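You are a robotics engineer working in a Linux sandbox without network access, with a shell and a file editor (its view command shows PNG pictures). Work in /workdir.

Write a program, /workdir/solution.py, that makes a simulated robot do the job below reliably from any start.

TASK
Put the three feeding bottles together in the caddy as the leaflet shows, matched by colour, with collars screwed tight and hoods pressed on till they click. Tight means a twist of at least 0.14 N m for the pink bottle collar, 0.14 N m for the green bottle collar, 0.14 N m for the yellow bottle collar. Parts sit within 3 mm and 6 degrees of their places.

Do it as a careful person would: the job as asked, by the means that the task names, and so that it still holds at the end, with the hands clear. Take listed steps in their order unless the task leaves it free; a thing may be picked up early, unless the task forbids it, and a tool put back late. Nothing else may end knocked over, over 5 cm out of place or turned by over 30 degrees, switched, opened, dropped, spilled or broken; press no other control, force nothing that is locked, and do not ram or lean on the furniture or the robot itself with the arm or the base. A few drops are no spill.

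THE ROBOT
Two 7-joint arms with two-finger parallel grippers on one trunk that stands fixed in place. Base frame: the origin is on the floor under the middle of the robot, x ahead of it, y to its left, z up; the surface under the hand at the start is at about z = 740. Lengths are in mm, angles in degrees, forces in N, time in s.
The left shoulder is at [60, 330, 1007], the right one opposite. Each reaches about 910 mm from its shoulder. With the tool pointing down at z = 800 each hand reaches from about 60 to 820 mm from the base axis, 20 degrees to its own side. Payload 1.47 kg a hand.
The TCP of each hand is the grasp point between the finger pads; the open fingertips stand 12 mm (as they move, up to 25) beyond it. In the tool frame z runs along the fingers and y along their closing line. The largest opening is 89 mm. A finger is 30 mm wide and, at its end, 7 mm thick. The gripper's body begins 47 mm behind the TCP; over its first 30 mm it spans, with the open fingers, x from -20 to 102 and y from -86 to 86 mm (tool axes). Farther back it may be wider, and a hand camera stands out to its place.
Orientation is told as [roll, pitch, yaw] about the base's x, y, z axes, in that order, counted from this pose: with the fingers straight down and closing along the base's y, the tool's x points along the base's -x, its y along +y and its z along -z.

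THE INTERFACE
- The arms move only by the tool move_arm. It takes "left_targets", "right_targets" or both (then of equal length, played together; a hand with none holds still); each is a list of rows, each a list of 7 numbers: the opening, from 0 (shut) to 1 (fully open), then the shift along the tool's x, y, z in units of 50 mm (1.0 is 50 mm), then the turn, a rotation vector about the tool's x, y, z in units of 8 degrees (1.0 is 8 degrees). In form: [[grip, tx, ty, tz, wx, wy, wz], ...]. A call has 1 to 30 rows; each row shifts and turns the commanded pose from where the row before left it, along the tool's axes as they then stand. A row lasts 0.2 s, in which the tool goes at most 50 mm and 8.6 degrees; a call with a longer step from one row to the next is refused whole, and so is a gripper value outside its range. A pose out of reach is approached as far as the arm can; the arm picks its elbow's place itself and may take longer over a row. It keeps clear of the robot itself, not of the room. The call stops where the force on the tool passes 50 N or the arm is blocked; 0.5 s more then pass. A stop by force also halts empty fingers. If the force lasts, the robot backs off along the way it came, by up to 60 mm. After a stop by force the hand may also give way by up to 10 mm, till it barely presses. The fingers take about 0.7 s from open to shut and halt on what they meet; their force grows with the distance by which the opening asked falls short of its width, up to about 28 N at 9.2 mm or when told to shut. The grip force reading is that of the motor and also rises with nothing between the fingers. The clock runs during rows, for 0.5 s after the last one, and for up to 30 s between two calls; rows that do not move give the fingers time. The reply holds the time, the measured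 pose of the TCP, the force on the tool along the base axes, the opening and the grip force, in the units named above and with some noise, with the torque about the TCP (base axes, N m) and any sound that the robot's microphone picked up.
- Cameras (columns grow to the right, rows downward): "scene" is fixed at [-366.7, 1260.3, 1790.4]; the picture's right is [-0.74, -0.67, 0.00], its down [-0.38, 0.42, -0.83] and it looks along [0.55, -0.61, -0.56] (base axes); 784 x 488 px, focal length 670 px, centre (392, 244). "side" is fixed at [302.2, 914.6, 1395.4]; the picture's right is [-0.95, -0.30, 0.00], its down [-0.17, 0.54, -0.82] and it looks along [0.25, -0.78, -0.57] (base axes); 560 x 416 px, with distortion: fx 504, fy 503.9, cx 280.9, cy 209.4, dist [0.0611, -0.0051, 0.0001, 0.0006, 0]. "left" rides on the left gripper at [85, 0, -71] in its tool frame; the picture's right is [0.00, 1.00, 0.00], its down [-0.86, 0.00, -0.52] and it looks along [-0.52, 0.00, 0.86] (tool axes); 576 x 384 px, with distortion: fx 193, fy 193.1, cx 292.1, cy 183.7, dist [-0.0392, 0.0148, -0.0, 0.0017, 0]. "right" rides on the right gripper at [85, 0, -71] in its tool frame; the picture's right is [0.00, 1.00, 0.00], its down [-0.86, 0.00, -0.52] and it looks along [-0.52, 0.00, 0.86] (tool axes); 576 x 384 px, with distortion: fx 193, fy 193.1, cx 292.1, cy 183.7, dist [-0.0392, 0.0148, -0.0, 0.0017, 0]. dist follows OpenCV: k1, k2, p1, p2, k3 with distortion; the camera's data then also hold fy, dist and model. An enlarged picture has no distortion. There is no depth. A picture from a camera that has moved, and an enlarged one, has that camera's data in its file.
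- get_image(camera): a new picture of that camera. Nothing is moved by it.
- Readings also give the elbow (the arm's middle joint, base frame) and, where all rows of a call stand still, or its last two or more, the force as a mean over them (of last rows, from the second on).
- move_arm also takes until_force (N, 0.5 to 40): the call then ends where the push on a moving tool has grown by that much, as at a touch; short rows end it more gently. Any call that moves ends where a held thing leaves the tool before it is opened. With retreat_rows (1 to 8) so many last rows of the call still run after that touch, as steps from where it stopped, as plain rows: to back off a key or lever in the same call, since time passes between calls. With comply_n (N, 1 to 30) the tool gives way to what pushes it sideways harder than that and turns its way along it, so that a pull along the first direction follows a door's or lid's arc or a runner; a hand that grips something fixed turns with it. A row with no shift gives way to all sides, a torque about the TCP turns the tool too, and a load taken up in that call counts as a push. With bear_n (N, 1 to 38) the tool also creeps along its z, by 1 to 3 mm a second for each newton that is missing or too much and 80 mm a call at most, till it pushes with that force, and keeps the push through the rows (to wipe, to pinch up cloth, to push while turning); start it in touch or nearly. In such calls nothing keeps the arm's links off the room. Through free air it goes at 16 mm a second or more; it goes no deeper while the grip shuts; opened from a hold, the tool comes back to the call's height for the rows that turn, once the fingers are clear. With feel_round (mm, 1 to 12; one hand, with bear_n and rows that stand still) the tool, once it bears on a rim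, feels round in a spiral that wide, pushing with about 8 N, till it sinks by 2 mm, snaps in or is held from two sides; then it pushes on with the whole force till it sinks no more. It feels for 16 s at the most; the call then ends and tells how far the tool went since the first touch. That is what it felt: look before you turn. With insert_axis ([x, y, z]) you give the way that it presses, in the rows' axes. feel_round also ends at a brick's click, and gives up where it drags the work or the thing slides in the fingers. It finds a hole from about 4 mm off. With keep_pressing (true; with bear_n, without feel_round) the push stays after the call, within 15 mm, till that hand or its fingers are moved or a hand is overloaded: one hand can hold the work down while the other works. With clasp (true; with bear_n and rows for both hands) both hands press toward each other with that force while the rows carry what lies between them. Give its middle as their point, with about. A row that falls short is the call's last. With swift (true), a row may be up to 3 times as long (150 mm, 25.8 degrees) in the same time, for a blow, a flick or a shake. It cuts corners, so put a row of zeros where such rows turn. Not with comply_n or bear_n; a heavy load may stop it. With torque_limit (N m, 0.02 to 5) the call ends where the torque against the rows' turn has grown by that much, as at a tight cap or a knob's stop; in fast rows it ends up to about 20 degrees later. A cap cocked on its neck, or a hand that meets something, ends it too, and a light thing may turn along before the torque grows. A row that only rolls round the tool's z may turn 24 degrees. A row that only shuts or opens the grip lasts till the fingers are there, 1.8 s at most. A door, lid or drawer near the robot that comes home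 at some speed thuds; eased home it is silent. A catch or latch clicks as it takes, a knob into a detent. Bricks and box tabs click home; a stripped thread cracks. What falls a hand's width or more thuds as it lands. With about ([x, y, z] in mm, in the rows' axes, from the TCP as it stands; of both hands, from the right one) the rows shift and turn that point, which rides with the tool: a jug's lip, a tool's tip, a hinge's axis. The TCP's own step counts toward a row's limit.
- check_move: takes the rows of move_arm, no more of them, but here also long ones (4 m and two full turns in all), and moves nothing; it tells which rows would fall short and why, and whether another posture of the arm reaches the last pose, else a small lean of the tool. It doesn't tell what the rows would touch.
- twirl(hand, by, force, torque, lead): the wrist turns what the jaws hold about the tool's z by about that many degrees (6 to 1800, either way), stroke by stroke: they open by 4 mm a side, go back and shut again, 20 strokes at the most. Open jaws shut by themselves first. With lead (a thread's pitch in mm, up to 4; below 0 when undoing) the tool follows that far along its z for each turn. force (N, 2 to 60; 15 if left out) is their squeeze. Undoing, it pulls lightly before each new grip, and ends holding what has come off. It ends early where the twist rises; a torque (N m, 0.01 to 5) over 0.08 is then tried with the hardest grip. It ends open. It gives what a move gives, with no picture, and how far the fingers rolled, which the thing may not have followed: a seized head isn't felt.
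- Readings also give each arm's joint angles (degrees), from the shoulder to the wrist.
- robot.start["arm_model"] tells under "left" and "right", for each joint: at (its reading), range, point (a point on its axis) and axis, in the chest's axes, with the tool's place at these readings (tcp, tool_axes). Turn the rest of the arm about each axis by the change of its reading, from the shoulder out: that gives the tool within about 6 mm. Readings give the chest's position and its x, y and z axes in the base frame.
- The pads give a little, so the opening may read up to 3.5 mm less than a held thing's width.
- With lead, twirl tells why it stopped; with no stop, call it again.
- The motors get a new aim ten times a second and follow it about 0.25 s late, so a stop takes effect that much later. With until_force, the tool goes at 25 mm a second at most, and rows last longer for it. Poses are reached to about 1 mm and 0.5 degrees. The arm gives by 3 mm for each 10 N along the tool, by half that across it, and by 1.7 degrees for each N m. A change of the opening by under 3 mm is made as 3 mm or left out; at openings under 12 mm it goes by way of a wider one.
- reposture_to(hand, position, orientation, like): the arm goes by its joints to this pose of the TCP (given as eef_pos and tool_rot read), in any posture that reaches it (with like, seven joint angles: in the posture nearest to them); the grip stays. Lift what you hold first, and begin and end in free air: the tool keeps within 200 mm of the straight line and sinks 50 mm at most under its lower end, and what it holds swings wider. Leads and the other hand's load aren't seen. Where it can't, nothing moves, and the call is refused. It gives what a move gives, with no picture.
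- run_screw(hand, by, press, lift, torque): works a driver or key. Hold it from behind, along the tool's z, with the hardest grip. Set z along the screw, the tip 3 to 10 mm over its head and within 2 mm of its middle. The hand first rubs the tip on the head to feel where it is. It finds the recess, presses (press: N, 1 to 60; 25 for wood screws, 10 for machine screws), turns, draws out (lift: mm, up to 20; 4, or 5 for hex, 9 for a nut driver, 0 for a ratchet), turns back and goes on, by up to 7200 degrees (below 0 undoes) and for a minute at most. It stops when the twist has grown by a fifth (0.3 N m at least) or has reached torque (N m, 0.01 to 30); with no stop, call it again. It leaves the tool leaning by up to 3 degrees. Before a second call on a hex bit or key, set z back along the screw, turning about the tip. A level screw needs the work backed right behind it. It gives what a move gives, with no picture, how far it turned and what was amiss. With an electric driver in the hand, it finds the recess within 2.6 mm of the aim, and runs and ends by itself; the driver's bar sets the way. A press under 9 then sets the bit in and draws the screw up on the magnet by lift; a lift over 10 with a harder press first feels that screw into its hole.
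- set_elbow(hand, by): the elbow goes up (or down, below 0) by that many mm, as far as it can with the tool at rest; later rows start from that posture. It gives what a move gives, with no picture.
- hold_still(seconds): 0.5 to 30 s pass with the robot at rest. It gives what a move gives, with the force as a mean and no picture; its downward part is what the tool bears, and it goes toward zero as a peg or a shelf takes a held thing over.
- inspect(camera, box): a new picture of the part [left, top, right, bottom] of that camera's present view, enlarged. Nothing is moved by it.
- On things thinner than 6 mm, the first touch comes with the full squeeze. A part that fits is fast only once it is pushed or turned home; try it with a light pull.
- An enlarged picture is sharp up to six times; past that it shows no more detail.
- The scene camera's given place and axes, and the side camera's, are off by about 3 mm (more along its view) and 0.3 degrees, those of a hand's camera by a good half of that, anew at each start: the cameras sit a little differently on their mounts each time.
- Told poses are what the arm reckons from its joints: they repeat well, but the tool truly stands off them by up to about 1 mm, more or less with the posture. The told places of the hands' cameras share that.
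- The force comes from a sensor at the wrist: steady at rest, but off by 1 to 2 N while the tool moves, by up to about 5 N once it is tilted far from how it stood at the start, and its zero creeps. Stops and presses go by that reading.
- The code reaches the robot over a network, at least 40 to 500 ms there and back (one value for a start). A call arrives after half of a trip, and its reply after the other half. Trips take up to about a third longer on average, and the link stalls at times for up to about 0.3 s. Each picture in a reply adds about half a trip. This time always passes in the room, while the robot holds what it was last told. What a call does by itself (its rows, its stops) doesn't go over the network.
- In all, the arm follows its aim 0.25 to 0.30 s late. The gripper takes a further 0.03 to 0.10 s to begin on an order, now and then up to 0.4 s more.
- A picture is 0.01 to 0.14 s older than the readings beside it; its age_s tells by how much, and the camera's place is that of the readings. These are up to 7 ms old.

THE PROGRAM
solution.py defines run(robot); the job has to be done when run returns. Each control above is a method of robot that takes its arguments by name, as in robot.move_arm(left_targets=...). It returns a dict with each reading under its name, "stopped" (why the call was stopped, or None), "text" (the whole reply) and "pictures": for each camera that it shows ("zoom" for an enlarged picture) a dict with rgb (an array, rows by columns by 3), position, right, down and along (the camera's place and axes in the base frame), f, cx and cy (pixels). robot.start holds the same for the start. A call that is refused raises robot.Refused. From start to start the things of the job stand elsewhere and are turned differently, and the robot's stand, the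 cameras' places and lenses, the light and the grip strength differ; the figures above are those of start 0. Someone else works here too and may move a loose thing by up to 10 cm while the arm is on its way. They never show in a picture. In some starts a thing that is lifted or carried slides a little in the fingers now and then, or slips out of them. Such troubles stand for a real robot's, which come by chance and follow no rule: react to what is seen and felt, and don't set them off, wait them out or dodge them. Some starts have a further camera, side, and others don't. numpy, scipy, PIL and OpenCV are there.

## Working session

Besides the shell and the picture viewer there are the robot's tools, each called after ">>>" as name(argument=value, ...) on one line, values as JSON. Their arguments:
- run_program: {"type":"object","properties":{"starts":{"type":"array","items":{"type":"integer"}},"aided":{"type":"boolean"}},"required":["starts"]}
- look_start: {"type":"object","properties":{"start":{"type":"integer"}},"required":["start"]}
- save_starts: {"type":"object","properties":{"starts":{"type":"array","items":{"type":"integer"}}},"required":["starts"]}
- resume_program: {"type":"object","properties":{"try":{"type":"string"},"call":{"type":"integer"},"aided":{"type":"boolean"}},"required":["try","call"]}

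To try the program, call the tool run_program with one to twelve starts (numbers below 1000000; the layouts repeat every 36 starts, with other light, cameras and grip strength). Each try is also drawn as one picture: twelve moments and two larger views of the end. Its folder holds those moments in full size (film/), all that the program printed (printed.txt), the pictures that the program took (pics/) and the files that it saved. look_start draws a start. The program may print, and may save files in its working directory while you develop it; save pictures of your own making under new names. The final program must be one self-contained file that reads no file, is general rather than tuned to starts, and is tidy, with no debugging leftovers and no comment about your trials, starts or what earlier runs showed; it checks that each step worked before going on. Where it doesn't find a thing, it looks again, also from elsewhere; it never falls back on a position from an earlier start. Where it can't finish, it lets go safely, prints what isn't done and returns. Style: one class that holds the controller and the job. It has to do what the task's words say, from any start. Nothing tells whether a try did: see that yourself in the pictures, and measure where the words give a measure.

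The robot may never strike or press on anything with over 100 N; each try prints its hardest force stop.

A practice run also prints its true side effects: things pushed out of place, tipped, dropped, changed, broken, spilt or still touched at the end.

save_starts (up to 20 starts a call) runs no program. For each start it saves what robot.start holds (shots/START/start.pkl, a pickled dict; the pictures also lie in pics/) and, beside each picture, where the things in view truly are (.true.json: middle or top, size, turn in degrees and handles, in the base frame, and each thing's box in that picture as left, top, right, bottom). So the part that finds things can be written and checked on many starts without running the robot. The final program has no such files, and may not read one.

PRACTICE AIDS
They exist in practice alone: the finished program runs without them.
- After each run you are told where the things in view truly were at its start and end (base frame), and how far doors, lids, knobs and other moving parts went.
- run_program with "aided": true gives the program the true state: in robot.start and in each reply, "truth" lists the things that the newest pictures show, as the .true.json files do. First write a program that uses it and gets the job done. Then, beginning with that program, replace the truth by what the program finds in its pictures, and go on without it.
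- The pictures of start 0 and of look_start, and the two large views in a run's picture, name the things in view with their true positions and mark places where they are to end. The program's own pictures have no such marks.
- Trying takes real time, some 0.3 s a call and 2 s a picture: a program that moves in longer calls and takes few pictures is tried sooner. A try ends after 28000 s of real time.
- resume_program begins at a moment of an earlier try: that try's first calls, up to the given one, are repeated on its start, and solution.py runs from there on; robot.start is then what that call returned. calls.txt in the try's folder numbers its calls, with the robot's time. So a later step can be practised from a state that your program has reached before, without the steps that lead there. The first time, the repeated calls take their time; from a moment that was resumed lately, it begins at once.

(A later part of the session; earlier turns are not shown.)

```bash
cd /workdir && cat dev/p2_vision.py
```

```text
# ---------------------------------------------------------------- pictures

SHIFTS = np.eye(6)[:3].tolist()
SLIDES = SHIFTS[:2]


def new_view(picture, white, mount):
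    """A picture as maps of colour classes; mount is how far the camera sits off its told place."""
    axes = np.array([picture["right"], picture["down"], picture["along"]], float)
    rgb = cv2.GaussianBlur(picture["rgb"].astype(np.float32), (0, 0), 0.6) / white.astype(np.float32)
    hue, saturation, value = cv2.split(cv2.cvtColor(rgb, cv2.COLOR_RGB2HSV))
    vivid = np.clip((saturation * value - 0.05) / 0.05, 0, 1)
    maps = {name: vivid * ((hue - h0) % 360 < h1 - h0) * np.clip((saturation - s0) / (s1 - s0), 0, 1)
            for name, (h0, h1, s0, s1) in HUES.items()}
    maps["dark"] = np.clip((0.72 - value) / 0.3, 0, 1) * (1 - vivid)
    maps["pale"] = np.clip((value - 1.25) / 0.2, 0, 1)
    slope = (np.arange(rgb.shape[0])[:, None] - picture["cy"]) / picture["f"]
    gripper = ((value < 0.45) & (vivid < 0.8) & (slope > 0.03)) | (slope > 0.66)
    return Record(position=np.array(picture["position"]) + mount @ axes, axes=axes, f=picture["f"],
                  centre=np.array([picture["cx"], picture["cy"]]) - 0.5, maps=maps, saturation=saturation,
                  slope=slope, clear=cv2.dilate(gripper.astype(np.uint8), np.ones((3, 3), np.uint8)) == 0)


def project(view, points):
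    local = (points - view.position) @ view.axes.T
    return view.centre + view.f * local[..., :2] / np.maximum(local[..., 2:], 10)


def point_at(view, pixel, z):
    ray = np.append((pixel - view.centre) / view.f, 1) @ view.axes
    return view.position + ray * (z - view.position[2]) / min(ray[2], -0.05)


def fill(image, pixels, value):
    outward = pixels - pixels.mean(0)
    pixels = pixels - 0.5 * outward / (np.hypot(*outward.T)[:, None] + 0.5)  # filling adds half a pixel
    hull = cv2.convexHull(np.clip(pixels * 16, -3e5, 3e5).round().astype(np.int32))
    cv2.fillConvexPoly(image, hull, value, shift=4)


def paint(image, view, thing, corner, coloured=1, plain=0):
    """Draws a thing into the part of a view that begins at the given corner: far slices first, holes last."""
    pixels = project(view, thing.points @ thing.turn.T + thing.foot) - corner
    eye = (view.position - thing.foot) @ thing.turn[:, 2]
    heights = thing.points[:, :, 2]
    hole = (np.ptp(heights, axis=1) == 0) & np.logical_not(thing.coloured)
    for k in np.argsort(-np.abs(heights.mean(1) - eye) * ~hole):
        fill(image, pixels[k], coloured if thing.coloured[k] else plain)
    return image


def window(view, thing, margin, others=(), blocks=()):
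    """The part of a view round a thing, with the pixels that can tell something about it."""
    centre = middle(thing)
    scale = (centre - view.position) @ view.axes[2] / view.f
    if scale * view.f < 30:
        return None
    pixels = project(view, points_of(thing))
    x0, y0 = np.maximum(pixels.min(0) - margin / scale, 0).astype(int)
    x1, y1 = np.minimum(pixels.max(0) + margin / scale, view.clear.shape[::-1]).astype(int)
    if x1 - x0 < 4 or y1 - y0 < 4:
        return None
    part, corner = np.s_[y0:y1, x0:x1], np.array([x0, y0])
    hidden = np.zeros((y1 - y0, x1 - x0), np.uint8)
    distance = np.linalg.norm(centre - view.position)
    others = [t for t in others if t is not thing and (middle(t) - view.position) @ view.axes[2] > 30]
    nearer = [t.kind != "ring" and np.linalg.norm(middle(t) - view.position) < distance for t in others]
    for other, near in zip(others, nearer):
        if not near and other.colour == thing.colour:
            paint(hidden, view, other, corner)
    paint(hidden, view, thing, corner, 0, 0)
    for other in itertools.compress(others, nearer):
        paint(hidden, view, other, corner, 1, 1)
    for solid in blocks:
        outside = np.array([np.append(p, 1) for p in (view.position, centre)]) @ solid.planes.T > -1
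        if not outside.all(0).any():
            fill(hidden, project(view, solid.corners) - corner, 1)
    grown = cv2.dilate(hidden, np.ones((3, 3), np.uint8), iterations=max(1, round(1.2 / scale)))
    return Record(view=view, corner=corner, part=part, scale=scale, colour=view.maps[thing.colour][part],
                  told=(view.clear[part] & (grown == 0)).astype(np.float32))


def windows(views, thing, margin, others=(), blocks=()):
    return [w for w in (window(v, thing, margin, others, blocks) for v in views) if w]


def mask_in(win, thing):
    return paint(np.zeros(win.told.shape, np.uint8), win.view, thing, win.corner)


def likeness(wins, thing):
    """How well a thing's outline agrees with its colour (0 to 1), and how much of it shows (mm2)."""
    common = shown = spill = strong = 0.0
    for win in wins:
        mask = mask_in(win, thing)
        rim = cv2.distanceTransform(1 - mask, cv2.DIST_L2, 3) * win.scale < 6
        colour = win.colour * win.told * win.scale ** 2
        shown += (mask * win.told).sum() * win.scale ** 2
        common += (mask * colour).sum()
        spill += ((rim - mask) * colour).sum()
        strong += (mask * colour * (win.view.saturation[win.part] > 0.58)).sum()
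    score = common / (shown + spill + 30)
    if thing.colour == "yellow" and thing.kind in ("teat", "collar", "hood"):
        score *= 1 if (strong > common / 2) != (thing.kind == "teat") else 0.5
    return score, shown


def fit(wins, thing, ways, stride=3.0):
    """Moves a thing till its outline suits the windows best.

    Each way is six numbers: a shift, and a turn about the thing's middle as a rotation vector."""
    evidence = [cv2.GaussianBlur((2 * w.colour - 1) * w.told, (0, 0), 0.8 / w.scale).astype(np.float32) for w in wins]
    ways, centre = np.array(ways, float), middle(thing)

    def moved(amounts):
        change = amounts @ ways
        turn = Rotation.from_rotvec(change[3:], degrees=True).as_matrix()
        return altered(thing, foot=centre + change[:3] + turn @ (thing.foot - centre), turn=turn @ thing.turn)

    def misfit(amounts):
        guess = moved(amounts)
        return -sum(float(np.vdot(e, mask_in(w, guess))) * w.scale ** 2 for w, e in zip(wins, evidence))

    best = np.zeros(len(ways))
    for size in (stride, -stride / 3):
        simplex = best + size * np.vstack([np.zeros(len(ways)), np.eye(len(ways))])
        best = minimize(misfit, best, method="Nelder-Mead",
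                        options=dict(initial_simplex=simplex, xatol=stride / 40, fatol=np.inf)).x
    return moved(best)


def ways_of(thing):
    """The ways in which a thing can move and still rest as it does."""
    return SLIDES if abs(thing.turn[2, 2]) > 0.9 else SLIDES + [[0, 0, 0, 0, 0, 2]]


def all_ways(thing):
    return SHIFTS + [[0, 0, 0, *across * 2] for across in thing.turn.T[:2]]


def tint_centre(thing):
    """The middle of a thing's largest coloured slice."""
    sizes = np.ptp(thing.points, axis=1).prod(1) * thing.coloured
    return thing.foot + thing.turn @ thing.points[sizes.argmax()].mean(0)


def stands_alone(thing, others):
    centre = tint_centre(thing)
    return all(t.slot or np.linalg.norm((centre - tint_centre(t)) * [1, 1, 0.6]) > 22 for t in others)


def judged(views, thing, ways, others, blocks, margin=20):
    """How well a thing suits the views once it is fitted to them, and the thing as fitted."""
    thing = fit(windows(views, thing, margin, others, blocks), thing, ways(thing))
    score, shown = likeness(windows(views, thing, 8, others, blocks), thing)
    return score * min(1, shown / 500) * stands_alone(thing, others), thing


def best_scored(results):
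    return max(results, key=lambda result: result[0])


def unexplained(view, colour, known):
    """The pixels of a colour that no known thing accounts for."""
    taken = np.zeros(view.clear.shape, np.uint8)
    for thing in known:
        if (middle(thing) - view.position) @ view.axes[2] > 30:
            paint(taken, view, thing, 0, 1, int(thing.kind != "ring"))
    return ((view.maps[colour] > 0.5) & view.clear & (cv2.dilate(taken, np.ones((5, 5), np.uint8)) == 0)).astype(np.uint8)


def spots_of(views, colour, known, blocks):
    """The places in space where several views show an unexplained patch of a colour."""
    masks = [unexplained(view, colour, known) for view in views]
    soft = [cv2.GaussianBlur(mask.astype(np.float32), (0, 0), 3) for mask in masks]
    spots = []
    for view, mask in zip(views, masks):
        _, _, stats, pixels = cv2.connectedComponentsWithStats(mask)
        for area, pixel in zip(stats[1:, cv2.CC_STAT_AREA], pixels[1:]):
            ray = np.array([point_at(view, pixel, z) for z in np.arange(TABLE + 8, TABLE + 180, 4)])
            area *= ((ray[5] - view.position) @ view.axes[2] / view.f) ** 2
            if 120 < area < 7000 and 150 < ray[5, 0] < 1150 and abs(ray[5, 1]) < 800:
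                votes = sum(cv2.remap(s, project(v, ray[None]).astype(np.float32), None, cv2.INTER_LINEAR)[0]
                            for v, s in zip(views, soft))
                spots.append((votes.max(), ray[votes.argmax()]))
    kept = []
    for votes, spot in sorted(spots, key=lambda s: -s[0]):
        outside = all((solid.planes @ np.append(spot, 1)).max() > 3 for solid in blocks)
        if votes > 0.6 and outside and all(np.linalg.norm(spot - other) > 25 for other in kept):
            kept.append(spot)
    return kept[:12]


def resting_at(kind, colour, spot, tilts):
    """The ways in which a part can rest on the table with its colour above or under a spot."""
    things = [new_thing(kind, colour, (0, 0), tilt, heading)
              for tilt in tilts for heading in (range(0, 360, 30) if tilt % 180 else (0,))]
    return [altered(t, foot=t.foot + (spot - tint_centre(t)) * [1, 1, 0]) for t in things]


def floating_at(kind, colour, spot):
    things = resting_at(kind, colour, spot, (0, 35, 70, 105, 140, 180))
    return [altered(t, foot=t.foot + spot - tint_centre(t)) for t in things]


def best_of(views, guesses, count, ways, others, blocks):
    """Fits the likeliest few of some rough guesses at one spot, and gives the best with its score."""
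    wins, tried = windows(views, guesses[0], 50, others, blocks), []
    for guess in sorted(guesses, key=lambda t: -likeness(wins, t)[0]):
        if len(tried) < count and all(guess.turn[:, 2] @ t.turn[:, 2] < 0.7 for t in tried):
            tried.append(guess)
    return best_scored(judged(views, t, ways, others, blocks) for t in tried)


def best_rest(views, thing, others, blocks):
    """The likeliest way in which a thing rests on the table at its place, with its score."""
    results = []
    for tilt in RESTS[thing.kind]:
        guesses = resting_at(thing.kind, thing.colour, tint_centre(thing), [tilt])
        score, guess = best_of(views, guesses, 2 if upright(thing) else 6, ways_of, others, blocks)
        results.append((score + (tilt == 0) * (0.05 if thing.kind == "collar" else 0.015), guess))
    note_rests(results)
    return best_scored(results)


def true_rest(views, thing, others, blocks):
    """Tries whether a thing rather rests in another way, or is propped up on something."""
    score, rested = best_rest(views, thing, others, blocks)
    free_score, free = best_scored(judged(views, t, all_ways, others, blocks, 12) for t in (thing, rested))
    note_free(free_score, free)
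    raised = middle(free)[2] - middle(rested)[2] > 4
    askew = abs(tilt_of(free.turn[:, 2]) - tilt_of(rested.turn[:, 2])) > 12
    propped = (raised or askew) and free_score > score + 0.04 and points_of(free)[:, 2].min() > TABLE - 5
    return free if propped else rested


def guesses_for(views, stage, wanted, known, blocks):
    """The best guess at each unexplained patch of colour, with its score."""
    for colour in sorted({colour for _, colour in wanted}):
        for spot in spots_of(views, colour, known, blocks):
            guesses = []
            for kind in (kind for kind in STEPS if (kind, colour) in wanted):
                rests = (0,) if stage == "standing" else RESTS[kind]
                guesses.append(best_of(views, resting_at(kind, colour, spot, rests), 3, ways_of, known, blocks))
                if stage == "anywhere":
                    score, thing = best_of(views, floating_at(kind, colour, spot), 4, all_ways, known, blocks)
                    guesses.append((score - 0.05, thing))
            yield best_scored(guesses)


def search(views, wanted, hints, known, blocks):
    """Finds the wanted (kind, colour): the likelier rests first, for what is found explains what it hides."""
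    wanted, found = list(wanted), []
    for stage, enough in (("standing", 0.72), ("standing", 0.66), ("hinted", 0.55), ("resting", 0.62), ("anywhere", 0.48)):
        if stage == "hinted":
            guesses = [judged(views, t, all_ways, known + found, blocks) for t in hints if (t.kind, t.colour) in wanted]
        else:
            guesses = list(guesses_for(views, stage, wanted, known + found, blocks))
        for score, thing in sorted(guesses, key=lambda guess: -guess[0]):
            # Collar and teat together look much like a hood.
            doubtful = thing.kind == "hood" and any(t.kind == "teat" and t.slot and apart(t, thing) < 40 for t in known)
            if score > max(enough, 0.77 * doubtful) and (thing.kind, thing.colour) in wanted and stands_alone(thing, found):
                wanted.remove((thing.kind, thing.colour))
                found.append(thing)
    for k, thing in enumerate(found):
        found[k] = true_rest(views, thing, known + found[:k] + found[k + 1:], blocks)
    return found


def plan_view(views, name, z):
    """How well the views agree (-0.5 to 0.5) that a colour class lies at height z, over the cells of PLAN."""
    total, count = np.zeros((2,) + PLAN.shape[:2], np.float32)
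    for view in views:
        pixels = project(view, PLAN + UP * z).astype(np.float32)
        clear = view.clear.astype(np.float32)
        total += cv2.remap((view.maps[name].astype(np.float32) - 0.5) * clear, pixels, None, cv2.INTER_LINEAR)
        count += cv2.remap(clear, pixels, None, cv2.INTER_LINEAR)
    return total / np.maximum(count, 1)


def stencil_scores(image, stencil, heading, reach):
    """How well a stencil suits a plan view at each cell; stencil(x, y) is 1 inside a shape and -1 beside it."""
    x, y = np.meshgrid(*[np.arange(-reach, reach + 1, CELL)] * 2, indexing="ij")
    c, s = direction(90, heading)[:2]
    signs = stencil(c * x + s * y, c * y - s * x)
    weights = (signs > 0) / (signs > 0).sum() - (signs < 0) / (signs < 0).sum()
    return cv2.filter2D(image, -1, weights.astype(np.float32), borderType=cv2.BORDER_CONSTANT)


def best_place(scores_at, headings):
    """The best score of the plan views that scores_at gives for each heading, with its place and heading."""
    best = (-np.inf, None, None)
    for heading in headings:
        scores = scores_at(heading)
        if scores.max() > best[0]:
            best = scores.max(), PLAN[np.unravel_index(scores.argmax(), scores.shape)], heading
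    return best


def find_rings(views):
    """The three coloured rings of the caddy, or nothing."""
    def ring(x, y):
        off = np.abs(np.hypot(x, y) - 33.5)
        return 1.0 * (off < 2.5) - ((off > 5) & (off < 10))

    pink, green, yellow = (stencil_scores(plan_view(views, c, CADDY_TOP), ring, 0, 44) for c in COLOURS)

    def in_a_row(heading):
        pitch = np.round(direction(90, heading)[:2] * HOLE_PITCH / CELL).astype(int)
        return (np.roll(pink, pitch, (0, 1)) + green + np.roll(yellow, -pitch, (0, 1))) / 3

    score, place, heading = best_place(in_a_row, np.arange(0, 360, 1.5))
    note('rings', score, place, heading)
    if score < 0.13:
        return []
    return [altered(new_thing("ring", colour, place + direction(90, heading) * HOLE_PITCH * (k - 1)), slot=colour)
            for k, colour in enumerate(COLOURS)]


def find_fixtures(views):
    """The drying rack and the leaflet's stand as obstacles, as far as they are seen."""
    def rack(x, y):
        return 2.0 * ((np.abs(x) < 22.5) & (np.abs(y) < 100)) - ((np.abs(x) < 35) & (np.abs(y) < 112))

    def stand(x, y):
        return 2.0 * ((np.abs(x - 30) < 30) & (np.abs(y) < 210)) - ((np.abs(x - 22) < 38) & (np.abs(y) < 260))

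    blocks = []
    mint, pale = plan_view(views, "mint", RACK_TOP), plan_view(views, "pale", TABLE + 3)
    score, place, heading = best_place(lambda h: stencil_scores(mint, rack, h, 120), range(-30, 31, 3))
    note('rack', score, place, heading)
    if score > 0.25:
        blocks.append(block(place, heading, box_corners(46, 201, RACK_TOP)))
    score, place, heading = best_place(lambda h: stencil_scores(pale, stand, h, 270), range(-20, 21, 2))
    note('leaf', score, place, heading)
    if score > 0.25:
        side = ((-3, TABLE - 5), (150, TABLE + 268), (200, TABLE - 5))
        blocks.append(block(place, heading, [(x, y, z) for x, z in side for y in (-215, 215)]))
    return blocks


def table_colour(pictures):
    """The colour of the table, which fills most of the upper middle of a survey picture."""
    return np.median(np.concatenate([p["rgb"][120:230, 150:430].reshape(-1, 3) for p in pictures]), 0)


def mount_offset(view, position, frame):
    """How far a hand camera sits off its told place (in its own axes), judged by the wide open fingertips."""
    tips = [list(itertools.product((-14.5, 14.5), (side * 45.3, side * 52.7), (-30, 11.5))) for side in (-1, 1)]
    fingers = Record(kind="fingers", colour="dark", foot=position, turn=frame, points=np.array(tips), coloured=[1, 1])
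    win = window(view, fingers, 8)
    win.told = np.ones_like(win.told) * (view.slope[win.part[0]] < 0.4)
    return view.axes @ (position - fit([win], fingers, SHIFTS, 2.0).foot)
```

```bash
cd /workdir && ls tries 2>/dev/null | tail -12; cat dev/lg.py; cat dev/looks.py; cat tmp/mv.py; python dev/lg.py 028_start185 2>/dev/null | grep -n -v "turn\|touch\|press" | sed -n '1,400p' | cut -c1-190 | awk 'NR>95 && NR<175'
```

```text
# lg.py RUN [from [to]] : compact log
import sys,re
L=open(f'/workdir/runs/{sys.argv[1]}/log.txt').read().splitlines()
a=int(sys.argv[2]) if len(sys.argv)>2 else 0; b=int(sys.argv[3]) if len(sys.argv)>3 else 10**9
for l in L:
    m=re.match(r'#(\d+)',l)
    if not m or a<=int(m[1])<=b: print(re.sub(r', ',',',l)[:480])
# looks.py RUN call... : montage of looks with the modelled outline
import sys,pickle,numpy as np,cv2
sys.path.insert(0,'/workdir'); sys.path.insert(0,'/workdir/dev')
import solution as S
from common import *
def load_looks(run): return pickle.load(open(f'/workdir/runs/{run}/looks.pkl','rb'))
def view_of(L):
    p=dict(L['pic']); p['rgb']=cv2.imdecode(p['png'],1); h=p['hand']
    return p['rgb'],S.new_view(p,L['white'][h],L['mount'][h])
def outline(im,v,t,col=(255,255,255)):
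    m=S.paint(np.zeros(im.shape[:2],np.uint8),v,t,0)
    c,_=cv2.findContours(m,cv2.RETR_LIST,cv2.CHAIN_APPROX_NONE); o=im.copy(); cv2.drawContours(o,c,-1,col,1)
    return cv2.addWeighted(im,.4,o,.6,0)
if __name__=='__main__':
    ims=[];run=None
    for a in sys.argv[1:]:
        if not a.isdigit(): run=a; LL=load_looks(a); continue
        Ls=[l for l in LL if l['call']==int(a)]
        im,v=view_of(Ls[0])
        for L in Ls: im=outline(im,v,L['thing'])
        cv2.putText(im,f"{run} #{a} {Ls[0]['tag']}",(3,14),0,.45,(255,255,0)); ims.append(im)
    n=2 if len(ims)<=4 else 3
    M=vcat([hcat(ims[k:k+n]) for k in range(0,len(ims),n)])
    if n==3: M=cv2.resize(M,None,fx=.75,fy=.75,interpolation=cv2.INTER_AREA)
    save('/workdir/tmp/m.png',M)
import pickle,sys,numpy as np
run=sys.argv[1]; M=pickle.load(open(f'/workdir/runs/{run}/moves.pkl','rb'))
for a,b in zip(sys.argv[2::2],sys.argv[3::2]):
    for c,k,r in M:
        if int(a)<=c<=int(b):
            h='left' if 'left_targets' in k else 'right'; rows=k[h+'_targets']
            print(c,h[0],len(rows),'ask',round(rows[0][0]*89,1),'t',r['time'],'o',r[h+'_opening'],'g',r[h+'_grasp_force'],r[h+'_eef_pos'],r[h+'_force'],(r['stopped'] or '')[:40])
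    print()
104:#221   pick teat yellow [779.3,-216.3,740.0] d 0.87 0.95 977 ERR [1.3,-1.3,0.0] 0
105:#225   pick teat yellow [779.0,-216.1,740.0] d 0.35 0.91 885 ERR [1.0,-1.1,0.0] 0
106:#226 width 23.00 6.00 [-0.5,0.5,-0.0]
107:#228 DROP teat [630.0,109.9,937.2] 3 t 353.90
108:#229 PRINT Setback: dropped on purpose
109:#242 reposture left [-47.8,-43.2,7.8,144.9,29.2,57.7,-52.3]
110:#243    now [4.1,-51.8,-30.8,146.0,-16.2,53.2,-15.6] [380.1,499.4,1069.9,29.8,0.2,0.1]
111:#252 reposture right [-20.1,-44.4,-13.5,146.6,8.1,51.3,-35.6]
112:#253    now [4.3,-52.0,-31.4,146.2,-16.4,52.7,-16.0] [380.1,-501.3,1069.3,30.3,0.1,0.0]
113:#253 rack 0.68 [700.0,-70.0,0.0] 0
114:#253 leaf 0.71 [844.0,72.0,0.0] 4
115:#253 SURVEY t 389.60 7 of 7
116:#253       teat yellow [732.0,88.0,758.0] tilt 109 to -156 ([(0.64,0),(0.73,109)],0.74,104) ERR [1.6,-0.9,0.7] 108
117:#253   survey teat yellow [620.6,236.6,869.5] d 3.05 0.87 7860 ERR [1.6,0.6,0.5] 0
118:#253   survey tube blue [616.2,144.2,817.0] d 2.39 0.88 7245 ERR [1.2,1.2,0.2] 0
119:#253   survey teat yellow [610.3,45.6,869.5] d 1.75 0.87 7890 ERR [0.3,-0.4,0.5] 0
120:#254 PLAN teat yellow -> ([712.0,371.0,758.0],109) left -100 196.49 [731.8,87.9,758.5] 109 [8.3,3.5,23.2] [0.8,-9.0,-84.7] t 389.60
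121:#256   rests teat 109 -156 0.92 [(0.78,0,0),(0.93,109,-157)] (array([0.14,1.1 ,0.66]),108)
122:#256   pick teat yellow [730.3,89.7,758.5] d 2.57 0.92 1069 ERR [-0.0,1.1,0.7] 108
123:#260   pick teat yellow [730.5,89.7,758.5] d 0.18 0.95 2285 ERR [0.2,1.1,0.7] 108
124:#262 width 22.40 5.30 [0.3,0.5,1.1]
125:#269 reposture left [-39.2,-42.8,1.2,145.7,23.4,55.0,-47.9]
126:#270    now [4.1,-51.8,-31.3,146.2,-16.2,52.7,-16.0] [380.3,501.2,1068.5,30.1,-0.2,0.0]
127:#289 reposture right [-23.4,-44.1,-10.7,146.3,10.8,52.0,-37.6]
128:#290    now [4.1,-52.1,-31.0,146.1,-16.3,53.0,-15.9] [379.2,-500.3,1070.4,30.2,0.1,0.1]
129:#290 rack 0.68 [700.0,-70.0,0.0] 0
130:#290 leaf 0.68 [844.0,72.0,0.0] 4
131:#290 SURVEY t 472.10 7 of 7
132:#290       teat yellow [712.0,371.0,758.0] tilt 109 to 95 ([(0.72,0),(0.82,109)],0.84,110) ERR [0.4,0.9,0.7] 108
133:#290   survey teat yellow [619.8,236.1,869.5] d 0.94 0.88 7785 ERR [0.8,0.1,0.5] 0
134:#290   survey tube blue [615.6,143.5,817.0] d 1.65 0.89 7194 ERR [0.6,0.5,0.2] 0
135:#290   survey teat yellow [610.7,45.1,869.5] d 1.73 0.88 9362 ERR [0.7,-0.9,0.5] 0
136:#291 PLAN teat yellow -> ([521.0,-170.0,753.0],42) left 90 79.49 [712.4,371.1,758.5] 109 [1.9,-18.9,95.7] [32.5,-35.3,-47.3] t 472.10
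137:#293   rests teat 109 95 0.87 [(0.66,0,0),(0.87,108,95)] (array([-0.57, 1.39, 0.66]),108)
138:#293   pick teat yellow [711.4,371.8,758.5] d 1.10 0.87 973 ERR [-0.5,1.6,0.7] 108
139:#297   pick teat yellow [711.1,371.8,758.5] d 0.22 0.91 2051 ERR [-0.7,1.6,0.7] 108
140:#299 width 22.70 4.20 [-0.8,1.4,0.2]
141:#316 reposture left [-31.5,-43.4,-4.3,146.1,17.5,53.5,-42.8]
142:#317    now [3.9,-52.2,-30.6,146.3,-16.1,53.1,-15.7] [379.3,498.0,1070.5,30.1,-0.0,0.0]
143:#326 rack 0.64 [700.0,-70.0,0.0] 0
144:#326 leaf 0.71 [844.0,70.0,0.0] 4
145:#326 SURVEY t 553.00 7 of 7
146:#326   survey teat yellow [620.3,236.6,869.5] d 0.32 0.87 8122 ERR [1.3,0.6,0.5] 0
147:#326   survey tube blue [616.1,143.7,817.0] d 2.20 0.88 7224 ERR [1.1,0.7,0.2] 0
148:#326   survey teat yellow [610.5,46.1,869.5] d 1.41 0.87 9275 ERR [0.5,0.1,0.5] 0
149:#327 PLAN teat yellow -> green left 8 4.85 [521.3,-170.4,740.0] 0 [5.4,-5.9,-47.3] [7.6,-2.6,-18.6] t 553.00
150:#329   pick teat yellow [521.0,-168.7,740.0] d 1.72 0.95 983 ERR [1.0,1.3,0.0] 0
151:#333   pick teat yellow [521.0,-169.4,740.0] d 0.71 0.93 953 ERR [1.0,0.6,0.0] 0
152:#334 width 22.70 4.80 [0.4,0.4,0.7]
153:#337   held teat d [0.0,0.0,0.5] tilt 0.22 0.86 0.87 809 o 22.40 ERR [0.4,0.2,-0.2] 0
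154:#337   place tube blue [614.4,144.5,817.0] d 1.09 0.95 972 ERR [-0.6,1.5,0.2] 0
155:#342   held teat d [0.0,0.0,0.7] tilt 0.22 0.87 0.88 806 o 22.40 ERR [0.7,0.2,-0.5] 0
157:#346   place teat yellow [614.5,143.6,869.5] d 0.86 0.95 922 ERR [-0.5,0.6,0.5] 0
158:#347 PLAN collar pink -> pink left 0 0.00 [489.7,-15.8,740.0] 0 [0.0,-0.0,-38.8] [0.0,-0.0,-9.5] t 591.10
159:#349   pick collar pink [489.6,-15.2,740.0] d 0.56 0.87 1711 ERR [0.6,0.8,0.0] 0
160:#353   pick collar pink [489.3,-15.5,740.0] d 0.42 0.84 1673 ERR [0.3,0.5,0.0] 0
161:#355 width 50.60 27.90 [-1.9,0.3,-0.4]
162:#357 DROP collar [619.5,235.1,940.3] 3 t 607.60
163:#358 PRINT Setback: dropped on purpose
164:#370 reposture left [-38.6,-42.7,0.9,145.3,22.9,54.9,-47.3]
165:#371    now [4.3,-51.7,-31.1,145.9,-16.5,52.9,-15.6] [381.1,501.4,1070.5,30.1,0.3,0.2]
166:#380 reposture right [-53.4,-43.4,11.7,144.3,32.8,59.6,-55.3]
167:#381    now [4.4,-51.5,-31.1,145.6,-16.4,53.3,-15.5] [380.8,-501.4,1070.7,29.8,-0.1,-0.2]
168:#381 rack 0.68 [702.0,-70.0,0.0] 0
169:#381 leaf 0.71 [844.0,70.0,0.0] 6
170:#381 SURVEY t 641.70 6 of 6
171:#381       collar pink [619.0,238.0,862.0] tilt 4 to -27 ([(0.05,0),(0.0,89),(0.0,180)],0.79,4) ERR [0.5,0.6,1.4] 0
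172:#381   survey teat yellow [619.5,238.8,869.5] d 2.39 0.49 7250 ERR [1.5,1.8,0.5] 0
173:#381   survey teat yellow [615.6,143.4,869.5] d 1.61 0.87 7739 ERR [0.6,0.4,0.5] 0
174:#381   survey teat yellow [610.4,46.2,869.5] d 1.51 0.86 8042 ERR [0.4,0.2,0.5] 0
175:#382 PLAN collar yellow -> yellow left 0 0.00 [460.8,101.7,740.0] 0 [0.0,-0.0,-29.7] [0.0,-0.0,-27.2] t 641.70
176:#384   pick collar yellow [460.6,101.2,740.0] d 0.64 0.87 1710 ERR [0.6,0.2,0.0] 0
177:#388   pick collar yellow [460.4,101.0,740.0] d 0.24 0.86 1670 ERR [0.4,-0.0,0.0] 0
178:#390 width 49.90 27.60 [-1.1,-0.5,-1.1]
179:#393   held collar d [0.0,0.0,0.5] tilt 0.14 0.82 0.82 1682 o 49.90 ERR [0.7,0.3,0.1] 0
180:#393   place bottle yellow [610.6,47.3,746.0] d 1.57 0.75 605 ERR [0.6,0.3,0.5] 0
181:#396   held collar d [0.0,0.0,0.9] tilt 0.14 0.77 0.78 1664 o 49.90 ERR [0.8,0.5,-0.1] 0
183:#400   place collar yellow [610.3,48.0,861.0] d 0.84 0.90 754 ERR [0.3,1.0,0.0] 0
184:#400 screw left 0 122.82 -177.18
```

```bash
cd /workdir && python dev/lg.py 028_start185 436 470 | cut -c1-220 | grep -v "turn\|touch"; python dev/lg.py 028_start185 470 660 | cut -c1-220 | grep -v "turn\|touch\|repost\|now\|rack\|leaf\|survey teat" | head -70
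```

```text
#450 PLAN collar pink -> pink left 8 3.65 [618.8,237.9,862.4] 4 [3.5,-1.3,-24.4] [7.9,-1.3,-9.5] t 769.20
#452   pick collar pink [619.4,237.1,862.4] d 1.08 0.92 720 ERR [1.1,0.7,1.4] 0
#456   pick collar pink [620.0,236.9,862.4] d 0.61 0.91 759 ERR [1.7,0.6,1.4] 0
#458 width 50.60 27.80 [0.9,0.6,0.7]
#461   held collar d [0.0,0.0,1.3] tilt 0.22 0.64 0.65 1685 o 50.60 ERR [1.0,-0.4,1.4] 4
#461   place bottle pink [621.5,243.8,746.0] d 7.17 0.20 513 ERR [-41.5,15.8,-76.5] 4
#461 PRINT Setback: a bottle is not where it was
#488 SURVEY t 819.50 5 of 5
#488       collar pink [619.0,237.0,862.0] tilt 3 to -11 ([(0.05,0),(0.0,89),(0.0,180)],0.84,3) ERR [0.4,0.3,1.3] 0
#488   survey collar yellow [612.3,47.1,855.0] d 2.12 0.86 8728 ERR [1.3,0.1,0.0] 0
#489 PLAN collar pink -> pink left 15 6.78 [618.8,237.4,862.3] 3 [11.6,-1.8,-9.4] [14.8,-2.5,-9.5] t 819.50
#491   pick collar pink [619.0,237.3,862.3] d 0.27 0.91 749 ERR [0.6,0.2,1.3] 0
#495   pick collar pink [618.7,237.5,862.3] d 0.37 0.90 759 ERR [0.3,0.4,1.3] 0
#496 width 50.60 27.50 [-0.6,-0.6,0.3]
#499   held collar d [0.0,0.0,-0.1] tilt 0.11 0.67 0.67 1670 o 50.60 ERR [0.0,0.5,0.7] 4
#499   place bottle pink [608.8,239.0,746.0] d 11.98 0.50 406 ERR [151.8,-23.0,-77.5] 4
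#501 PRINT Setback: the collar has met something on its way down
#528 SURVEY t 881.40 5 of 5
#528       collar pink [620.0,235.0,861.0] tilt 7 to 95 ([(0.05,0),(0.0,89),(0.0,180)],0.7,7) ERR [1.7,0.6,-0.5] 0
#528   survey collar yellow [611.9,47.0,855.0] d 1.79 0.85 7188 ERR [0.9,-0.0,0.0] 0
#529 PLAN collar green -> green left 15 7.68 [427.3,-275.9,740.0] 0 [7.8,-12.8,-58.8] [14.2,-4.8,-18.7] t 881.40
#531   pick collar green [427.4,-274.8,740.0] d 1.15 0.82 1636 ERR [0.4,1.2,0.0] 0
#535   pick collar green [427.3,-275.0,740.0] d 0.21 0.96 1526 ERR [0.3,1.0,0.0] 0
#536 width 50.90 28.10 [0.2,-0.6,-0.1]
#539   held collar d [0.0,0.0,0.5] tilt 0.22 0.87 0.87 1592 o 50.90 ERR [0.4,0.6,-0.1] 1
#539   place bottle green [615.3,142.8,746.0] d 1.71 0.63 412 ERR [-0.7,0.8,0.5] 0
#543   held collar d [0.0,0.0,0.8] tilt 0.31 0.75 0.75 1644 o 50.90 ERR [0.4,0.5,0.1] 1
#547   place collar green [615.3,143.3,861.0] d 0.53 0.92 749 ERR [-0.7,1.3,0.0] 0
#547 screw left 0 131.36 -168.64
#549   go_to_work collar green [615.7,143.3,861.0] d 0.68 0.92 752 ERR [-0.3,1.3,0.0] 0
#598 PLAN collar pink -> pink left 8 10.51 [619.9,235.4,860.5] 7 [-0.0,0.7,94.9] [7.9,-1.3,-9.4] t 1013.30
#600   pick collar pink [619.7,235.9,860.5] d 0.57 0.90 723 ERR [-0.4,1.2,-0.5] 0
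#604   pick collar pink [619.7,234.9,860.5] d 1.05 0.89 798 ERR [-0.4,0.1,-0.5] 0
#606 width 50.60 27.90 [-0.7,-1.5,-0.1]
#609   held collar d [0.0,0.0,1.0] tilt 0.23 0.62 0.62 1685 o 50.60 ERR [-0.8,1.1,-0.4] 7
#609   place bottle pink [626.0,232.4,746.0] d 7.89 0.25 516 ERR [-43.0,2.4,-77.5] 7
#609 PRINT Setback: a bottle is not where it was
#635 SURVEY t 1071.30 4 of 4
#635       collar pink [620.0,236.0,863.0] tilt 1 to 29 ([(0.05,0),(0.0,89),(0.0,180)],0.82,1) ERR [0.8,0.4,1.5] 0
#635   survey collar green [617.0,142.4,855.0] d 1.51 0.82 5835 ERR [1.0,0.4,0.0] 0
#635   survey collar yellow [613.4,46.9,855.0] d 3.20 0.82 8363 ERR [1.4,-0.1,0.0] 0
#636 PLAN collar pink -> pink left 0 7.15 [619.5,236.3,862.5] 1 [-1.7,-0.9,-9.5] [0.0,-0.0,-9.4] t 1071.30
#638   pick collar pink [620.1,236.7,862.5] d 0.73 0.93 757 ERR [1.4,0.8,1.5] 0
#642   pick collar pink [620.3,236.7,862.5] d 0.20 0.91 776 ERR [1.6,0.8,1.5] 0
#643 width 50.60 28.50 [0.3,-0.4,-0.2]
#646   held collar d [0.0,0.0,1.4] tilt 0.10 0.64 0.66 1678 o 50.60 ERR [1.7,0.3,1.1] 2
#646   place bottle pink [636.2,231.3,746.0] d 17.34 0.39 609 ERR [-24.8,0.3,-76.5] 2
#646 PRINT Setback: a bottle is not where it was
```

```bash
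cd /workdir && python dev/looks.py 028_start185 461 499 609 646 && python tmp/mv.py 028_start185 456 462
```

```text
457 l 2 ask 70.0 t 778.2 o 70.1 g 0.1 [623.6, 235.4, 889.1] [0.0, -0.5, 0.2] 
458 l 1 ask 0.0 t 779.9 o 50.6 g 27.8 [623.6, 235.3, 889.2] [0.3, -0.3, 0.3] 
459 l 2 ask 0.0 t 781.2 o 50.6 g 27.8 [623.7, 235.6, 967.8] [0.4, -0.5, -0.7] 
460 l 4 ask 0.0 t 782.6 o 50.6 g 28.0 [661.9, 229.3, 965.4] [0.1, -0.3, -0.6] 
462 l 4 ask 0.0 t 784.1 o 50.6 g 27.9 [623.4, 236.1, 967.4] [0.0, -0.1, -0.5] 
```

View /workdir/tmp/m.png

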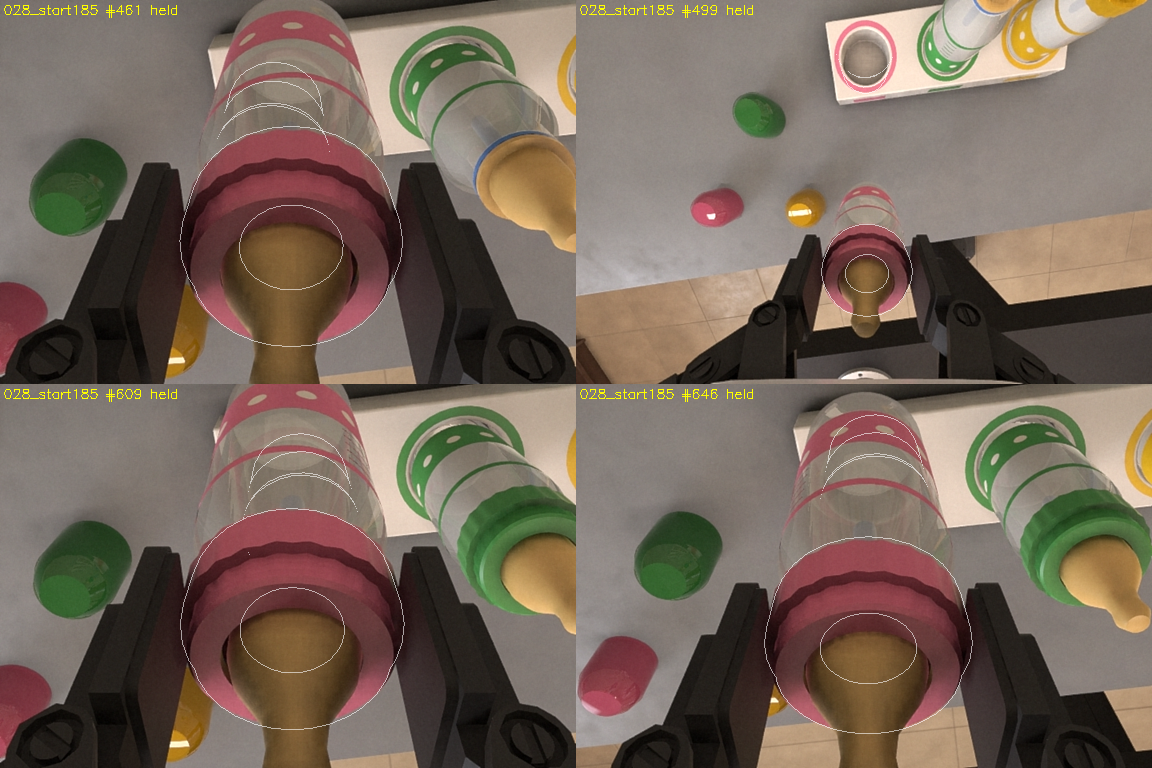

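```bash
cd /workdir && python dev/lg.py 028_start193 330 560 | cut -c1-200 | grep -v "turn\|repost\|now\|rack\|leaf" | head -90
```

```text
#352 SURVEY t 643.60 7 of 7
#352       teat yellow [415.0,-32.0,758.0] tilt 109 to 85 ([(0.75,0),(0.87,109)],0.87,108) ERR [1.0,0.5,0.7] 108
#352   survey tube blue [393.5,80.0,817.0] d 0.06 0.86 3599 ERR [-0.5,-1.0,0.2] 0
#352   survey teat yellow [487.9,75.8,869.5] d 0.68 0.88 4768 ERR [-0.1,-1.2,0.5] 0
#352   survey teat yellow [583.5,74.0,869.5] d 1.27 0.86 7811 ERR [-0.5,-1.0,0.5] 0
#353 PLAN teat yellow -> ([531.0,319.0,758.0],109) left -110 168.89 [415.4,-32.2,758.5] 109 [0.1,1.0,-94.6] [-0.1,-1.0,86.3] t 643.60
#355   rests teat 109 85 0.93 [(0.79,0,0),(0.93,108,86)] (array([-1.51, 0.5 , 0.66]),108)
#355   pick teat yellow [413.4,-32.3,758.5] d 2.52 0.93 1135 ERR [-1.5,0.5,0.7] 108
#359   pick teat yellow [413.5,-32.8,758.5] d 0.51 0.94 2424 ERR [-1.4,-0.0,0.7] 108
#360 width 22.40 8.00 [-0.3,0.4,-0.9]
#387 SURVEY t 721.60 7 of 7
#387       teat yellow [532.0,315.0,758.0] tilt 109 to -91 ([(0.68,0),(0.82,109)],0.83,108) ERR [0.1,-2.5,0.7] 108
#387   survey tube blue [392.9,80.0,817.0] d 0.61 0.83 4544 ERR [-1.1,-1.0,0.2] 0
#387   survey teat yellow [487.1,75.6,869.5] d 0.38 0.85 8390 ERR [-0.9,-1.4,0.5] 0
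#387   survey teat yellow [583.1,73.1,869.5] d 0.70 0.83 9299 ERR [-0.9,-1.9,0.5] 0
#388 PLAN teat yellow -> ([403.0,-228.0,753.0],42) left 90 97.68 [532.5,315.3,758.5] 109 [0.3,19.0,-91.0] [25.1,-40.9,-58.4] t 721.60
#390   rests teat 109 -91 0.91 [(0.68,0,0),(0.91,109,-94)] (array([-2.08,-0.75, 0.66]),108)
#390   pick teat yellow [531.7,317.0,758.5] d 2.82 0.91 972 ERR [-2.1,-0.7,0.7] 108
#394   pick teat yellow [531.8,316.8,758.5] d 0.26 0.91 2053 ERR [-2.0,-1.0,0.7] 108
#395 width 22.70 5.20 [-0.1,-0.6,0.6]
#422 SURVEY t 801.80 7 of 7
#422   survey tube blue [393.8,79.8,817.0] d 0.32 0.86 3562 ERR [-0.2,-1.2,0.2] 0
#422   survey teat yellow [487.7,75.8,869.5] d 0.53 0.86 7320 ERR [-0.3,-1.2,0.5] 0
#422   survey teat yellow [583.3,73.6,869.5] d 0.92 0.85 7820 ERR [-0.7,-1.4,0.5] 0
#423 PLAN teat yellow -> pink left 0 1.96 [399.3,-227.0,740.0] 0 [0.0,-0.0,-58.6] [0.0,-0.0,-36.9] t 801.80
#425   pick teat yellow [398.7,-226.8,740.0] d 0.64 0.95 997 ERR [-1.3,-0.8,0.0] 0
#429   pick teat yellow [399.3,-227.2,740.0] d 0.72 0.92 987 ERR [-0.7,-1.2,0.0] 0
#431 width 22.40 6.80 [1.0,-1.4,-0.3]
#434   held teat d [0.0,0.0,1.7] tilt 0.28 0.83 0.84 804 o 22.40 ERR [0.7,-0.2,0.2] 1
#434   place tube blue [392.9,79.4,817.0] d 0.80 0.94 1019 ERR [-1.1,-1.6,0.2] 0
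#438   held teat d [0.0,0.0,1.8] tilt 0.28 0.82 0.84 826 o 22.40 ERR [0.9,-0.5,-0.2] 1
#439 touch [-0.7,-0.4,13.1] [-1.5,-0.8,-0.2]
#442 touch [2.0,-0.1,10.5] [-1.2,-0.7,-0.3]
#445   place teat yellow [392.9,81.5,869.5] d 2.13 0.95 950 ERR [-1.1,-1.5,0.5] 0
#446 PLAN collar pink -> pink left 0 0.00 [290.4,-180.7,740.0] 0 [0.0,-0.0,-65.7] [0.0,-0.0,-37.0] t 845.40
#448   pick collar pink [290.1,-180.3,740.0] d 0.59 0.84 1711 ERR [-1.9,-1.3,0.0] 0
#452   pick collar pink [290.6,-180.6,740.0] d 0.65 0.91 1664 ERR [-1.4,-1.6,0.0] 0
#453 width 49.60 27.90 [0.0,0.3,0.1]
#456   held collar d [0.0,0.0,7.6] tilt 0.10 0.62 0.79 1633 o 49.30 ERR [0.4,0.3,-6.5] 0
#456   place bottle pink [393.5,80.0,746.0] d 0.90 0.76 609 ERR [-0.5,-1.0,0.5] 0
#462   held collar d [0.0,0.0,10.0] tilt 0.10 0.50 0.74 1669 o 49.30 ERR [0.3,-0.2,-6.9] 0
#463 touch [0.2,0.4,3.5] [-1.4,-0.7,-0.3]
#466   place collar pink [390.7,81.3,861.0] d 3.08 0.77 753 ERR [-2.3,1.3,-5.0] 13
#466 screw left 0 113.15 -186.85
#468   go_to_work collar pink [391.0,80.9,861.0] d 2.64 0.79 755 ERR [-2.0,0.9,-5.0] 13
#474 PRINT Setback: the collar of the pink bottle does not sit right
#497 SURVEY t 920.80 6 of 6
#497       collar pink [394.0,80.0,868.0] tilt 9 to -153 ([(0.05,0),(0.0,89),(0.0,180)],0.87,9) ERR [-0.1,-0.4,2.6] 14
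#497   survey teat yellow [392.0,79.6,869.5] d 1.57 0.35 3845 ERR [-1.0,-1.4,0.5] 0
#497 PRINT Setback: the teat of the pink bottle is no longer in its place
#519 SURVEY t 962.30 6 of 7
#519       collar pink [394.0,81.0,869.0] tilt 13 to -153 ([(0.05,0),(0.0,89),(0.0,180)],0.77,13) ERR [-1.2,-0.4,3.5] 14
#519   survey tube blue [391.0,80.9,817.0] d 0.00 0.00 0 ERR [-3.0,-0.1,0.2] 0
#519   survey teat yellow [487.3,75.8,869.5] d 0.46 0.84 6874 ERR [-0.7,-1.2,0.5] 0
#519   survey teat yellow [583.1,74.0,869.5] d 1.37 0.81 8647 ERR [-0.9,-1.0,0.5] 0
#519 PRINT Setback: no teat is in sight and within reach
#540 SURVEY t 1020.20 6 of 7
#540       collar pink [394.0,80.0,868.0] tilt 11 to -148 ([(0.05,0),(0.0,89),(0.0,180)],0.76,11) ERR [-0.6,-0.9,3.2] 14
#540   survey tube blue [391.0,80.9,817.0] d 0.00 0.00 0 ERR [-3.0,-0.1,0.2] 0
#540   survey teat yellow [487.4,75.2,869.5] d 0.13 0.88 5780 ERR [-0.6,-1.8,0.5] 0
#540   survey teat yellow [583.3,73.0,869.5] d 0.50 0.86 7772 ERR [-0.7,-2.0,0.5] 0
#540 PRINT Setback: no teat is in sight and within reach
```

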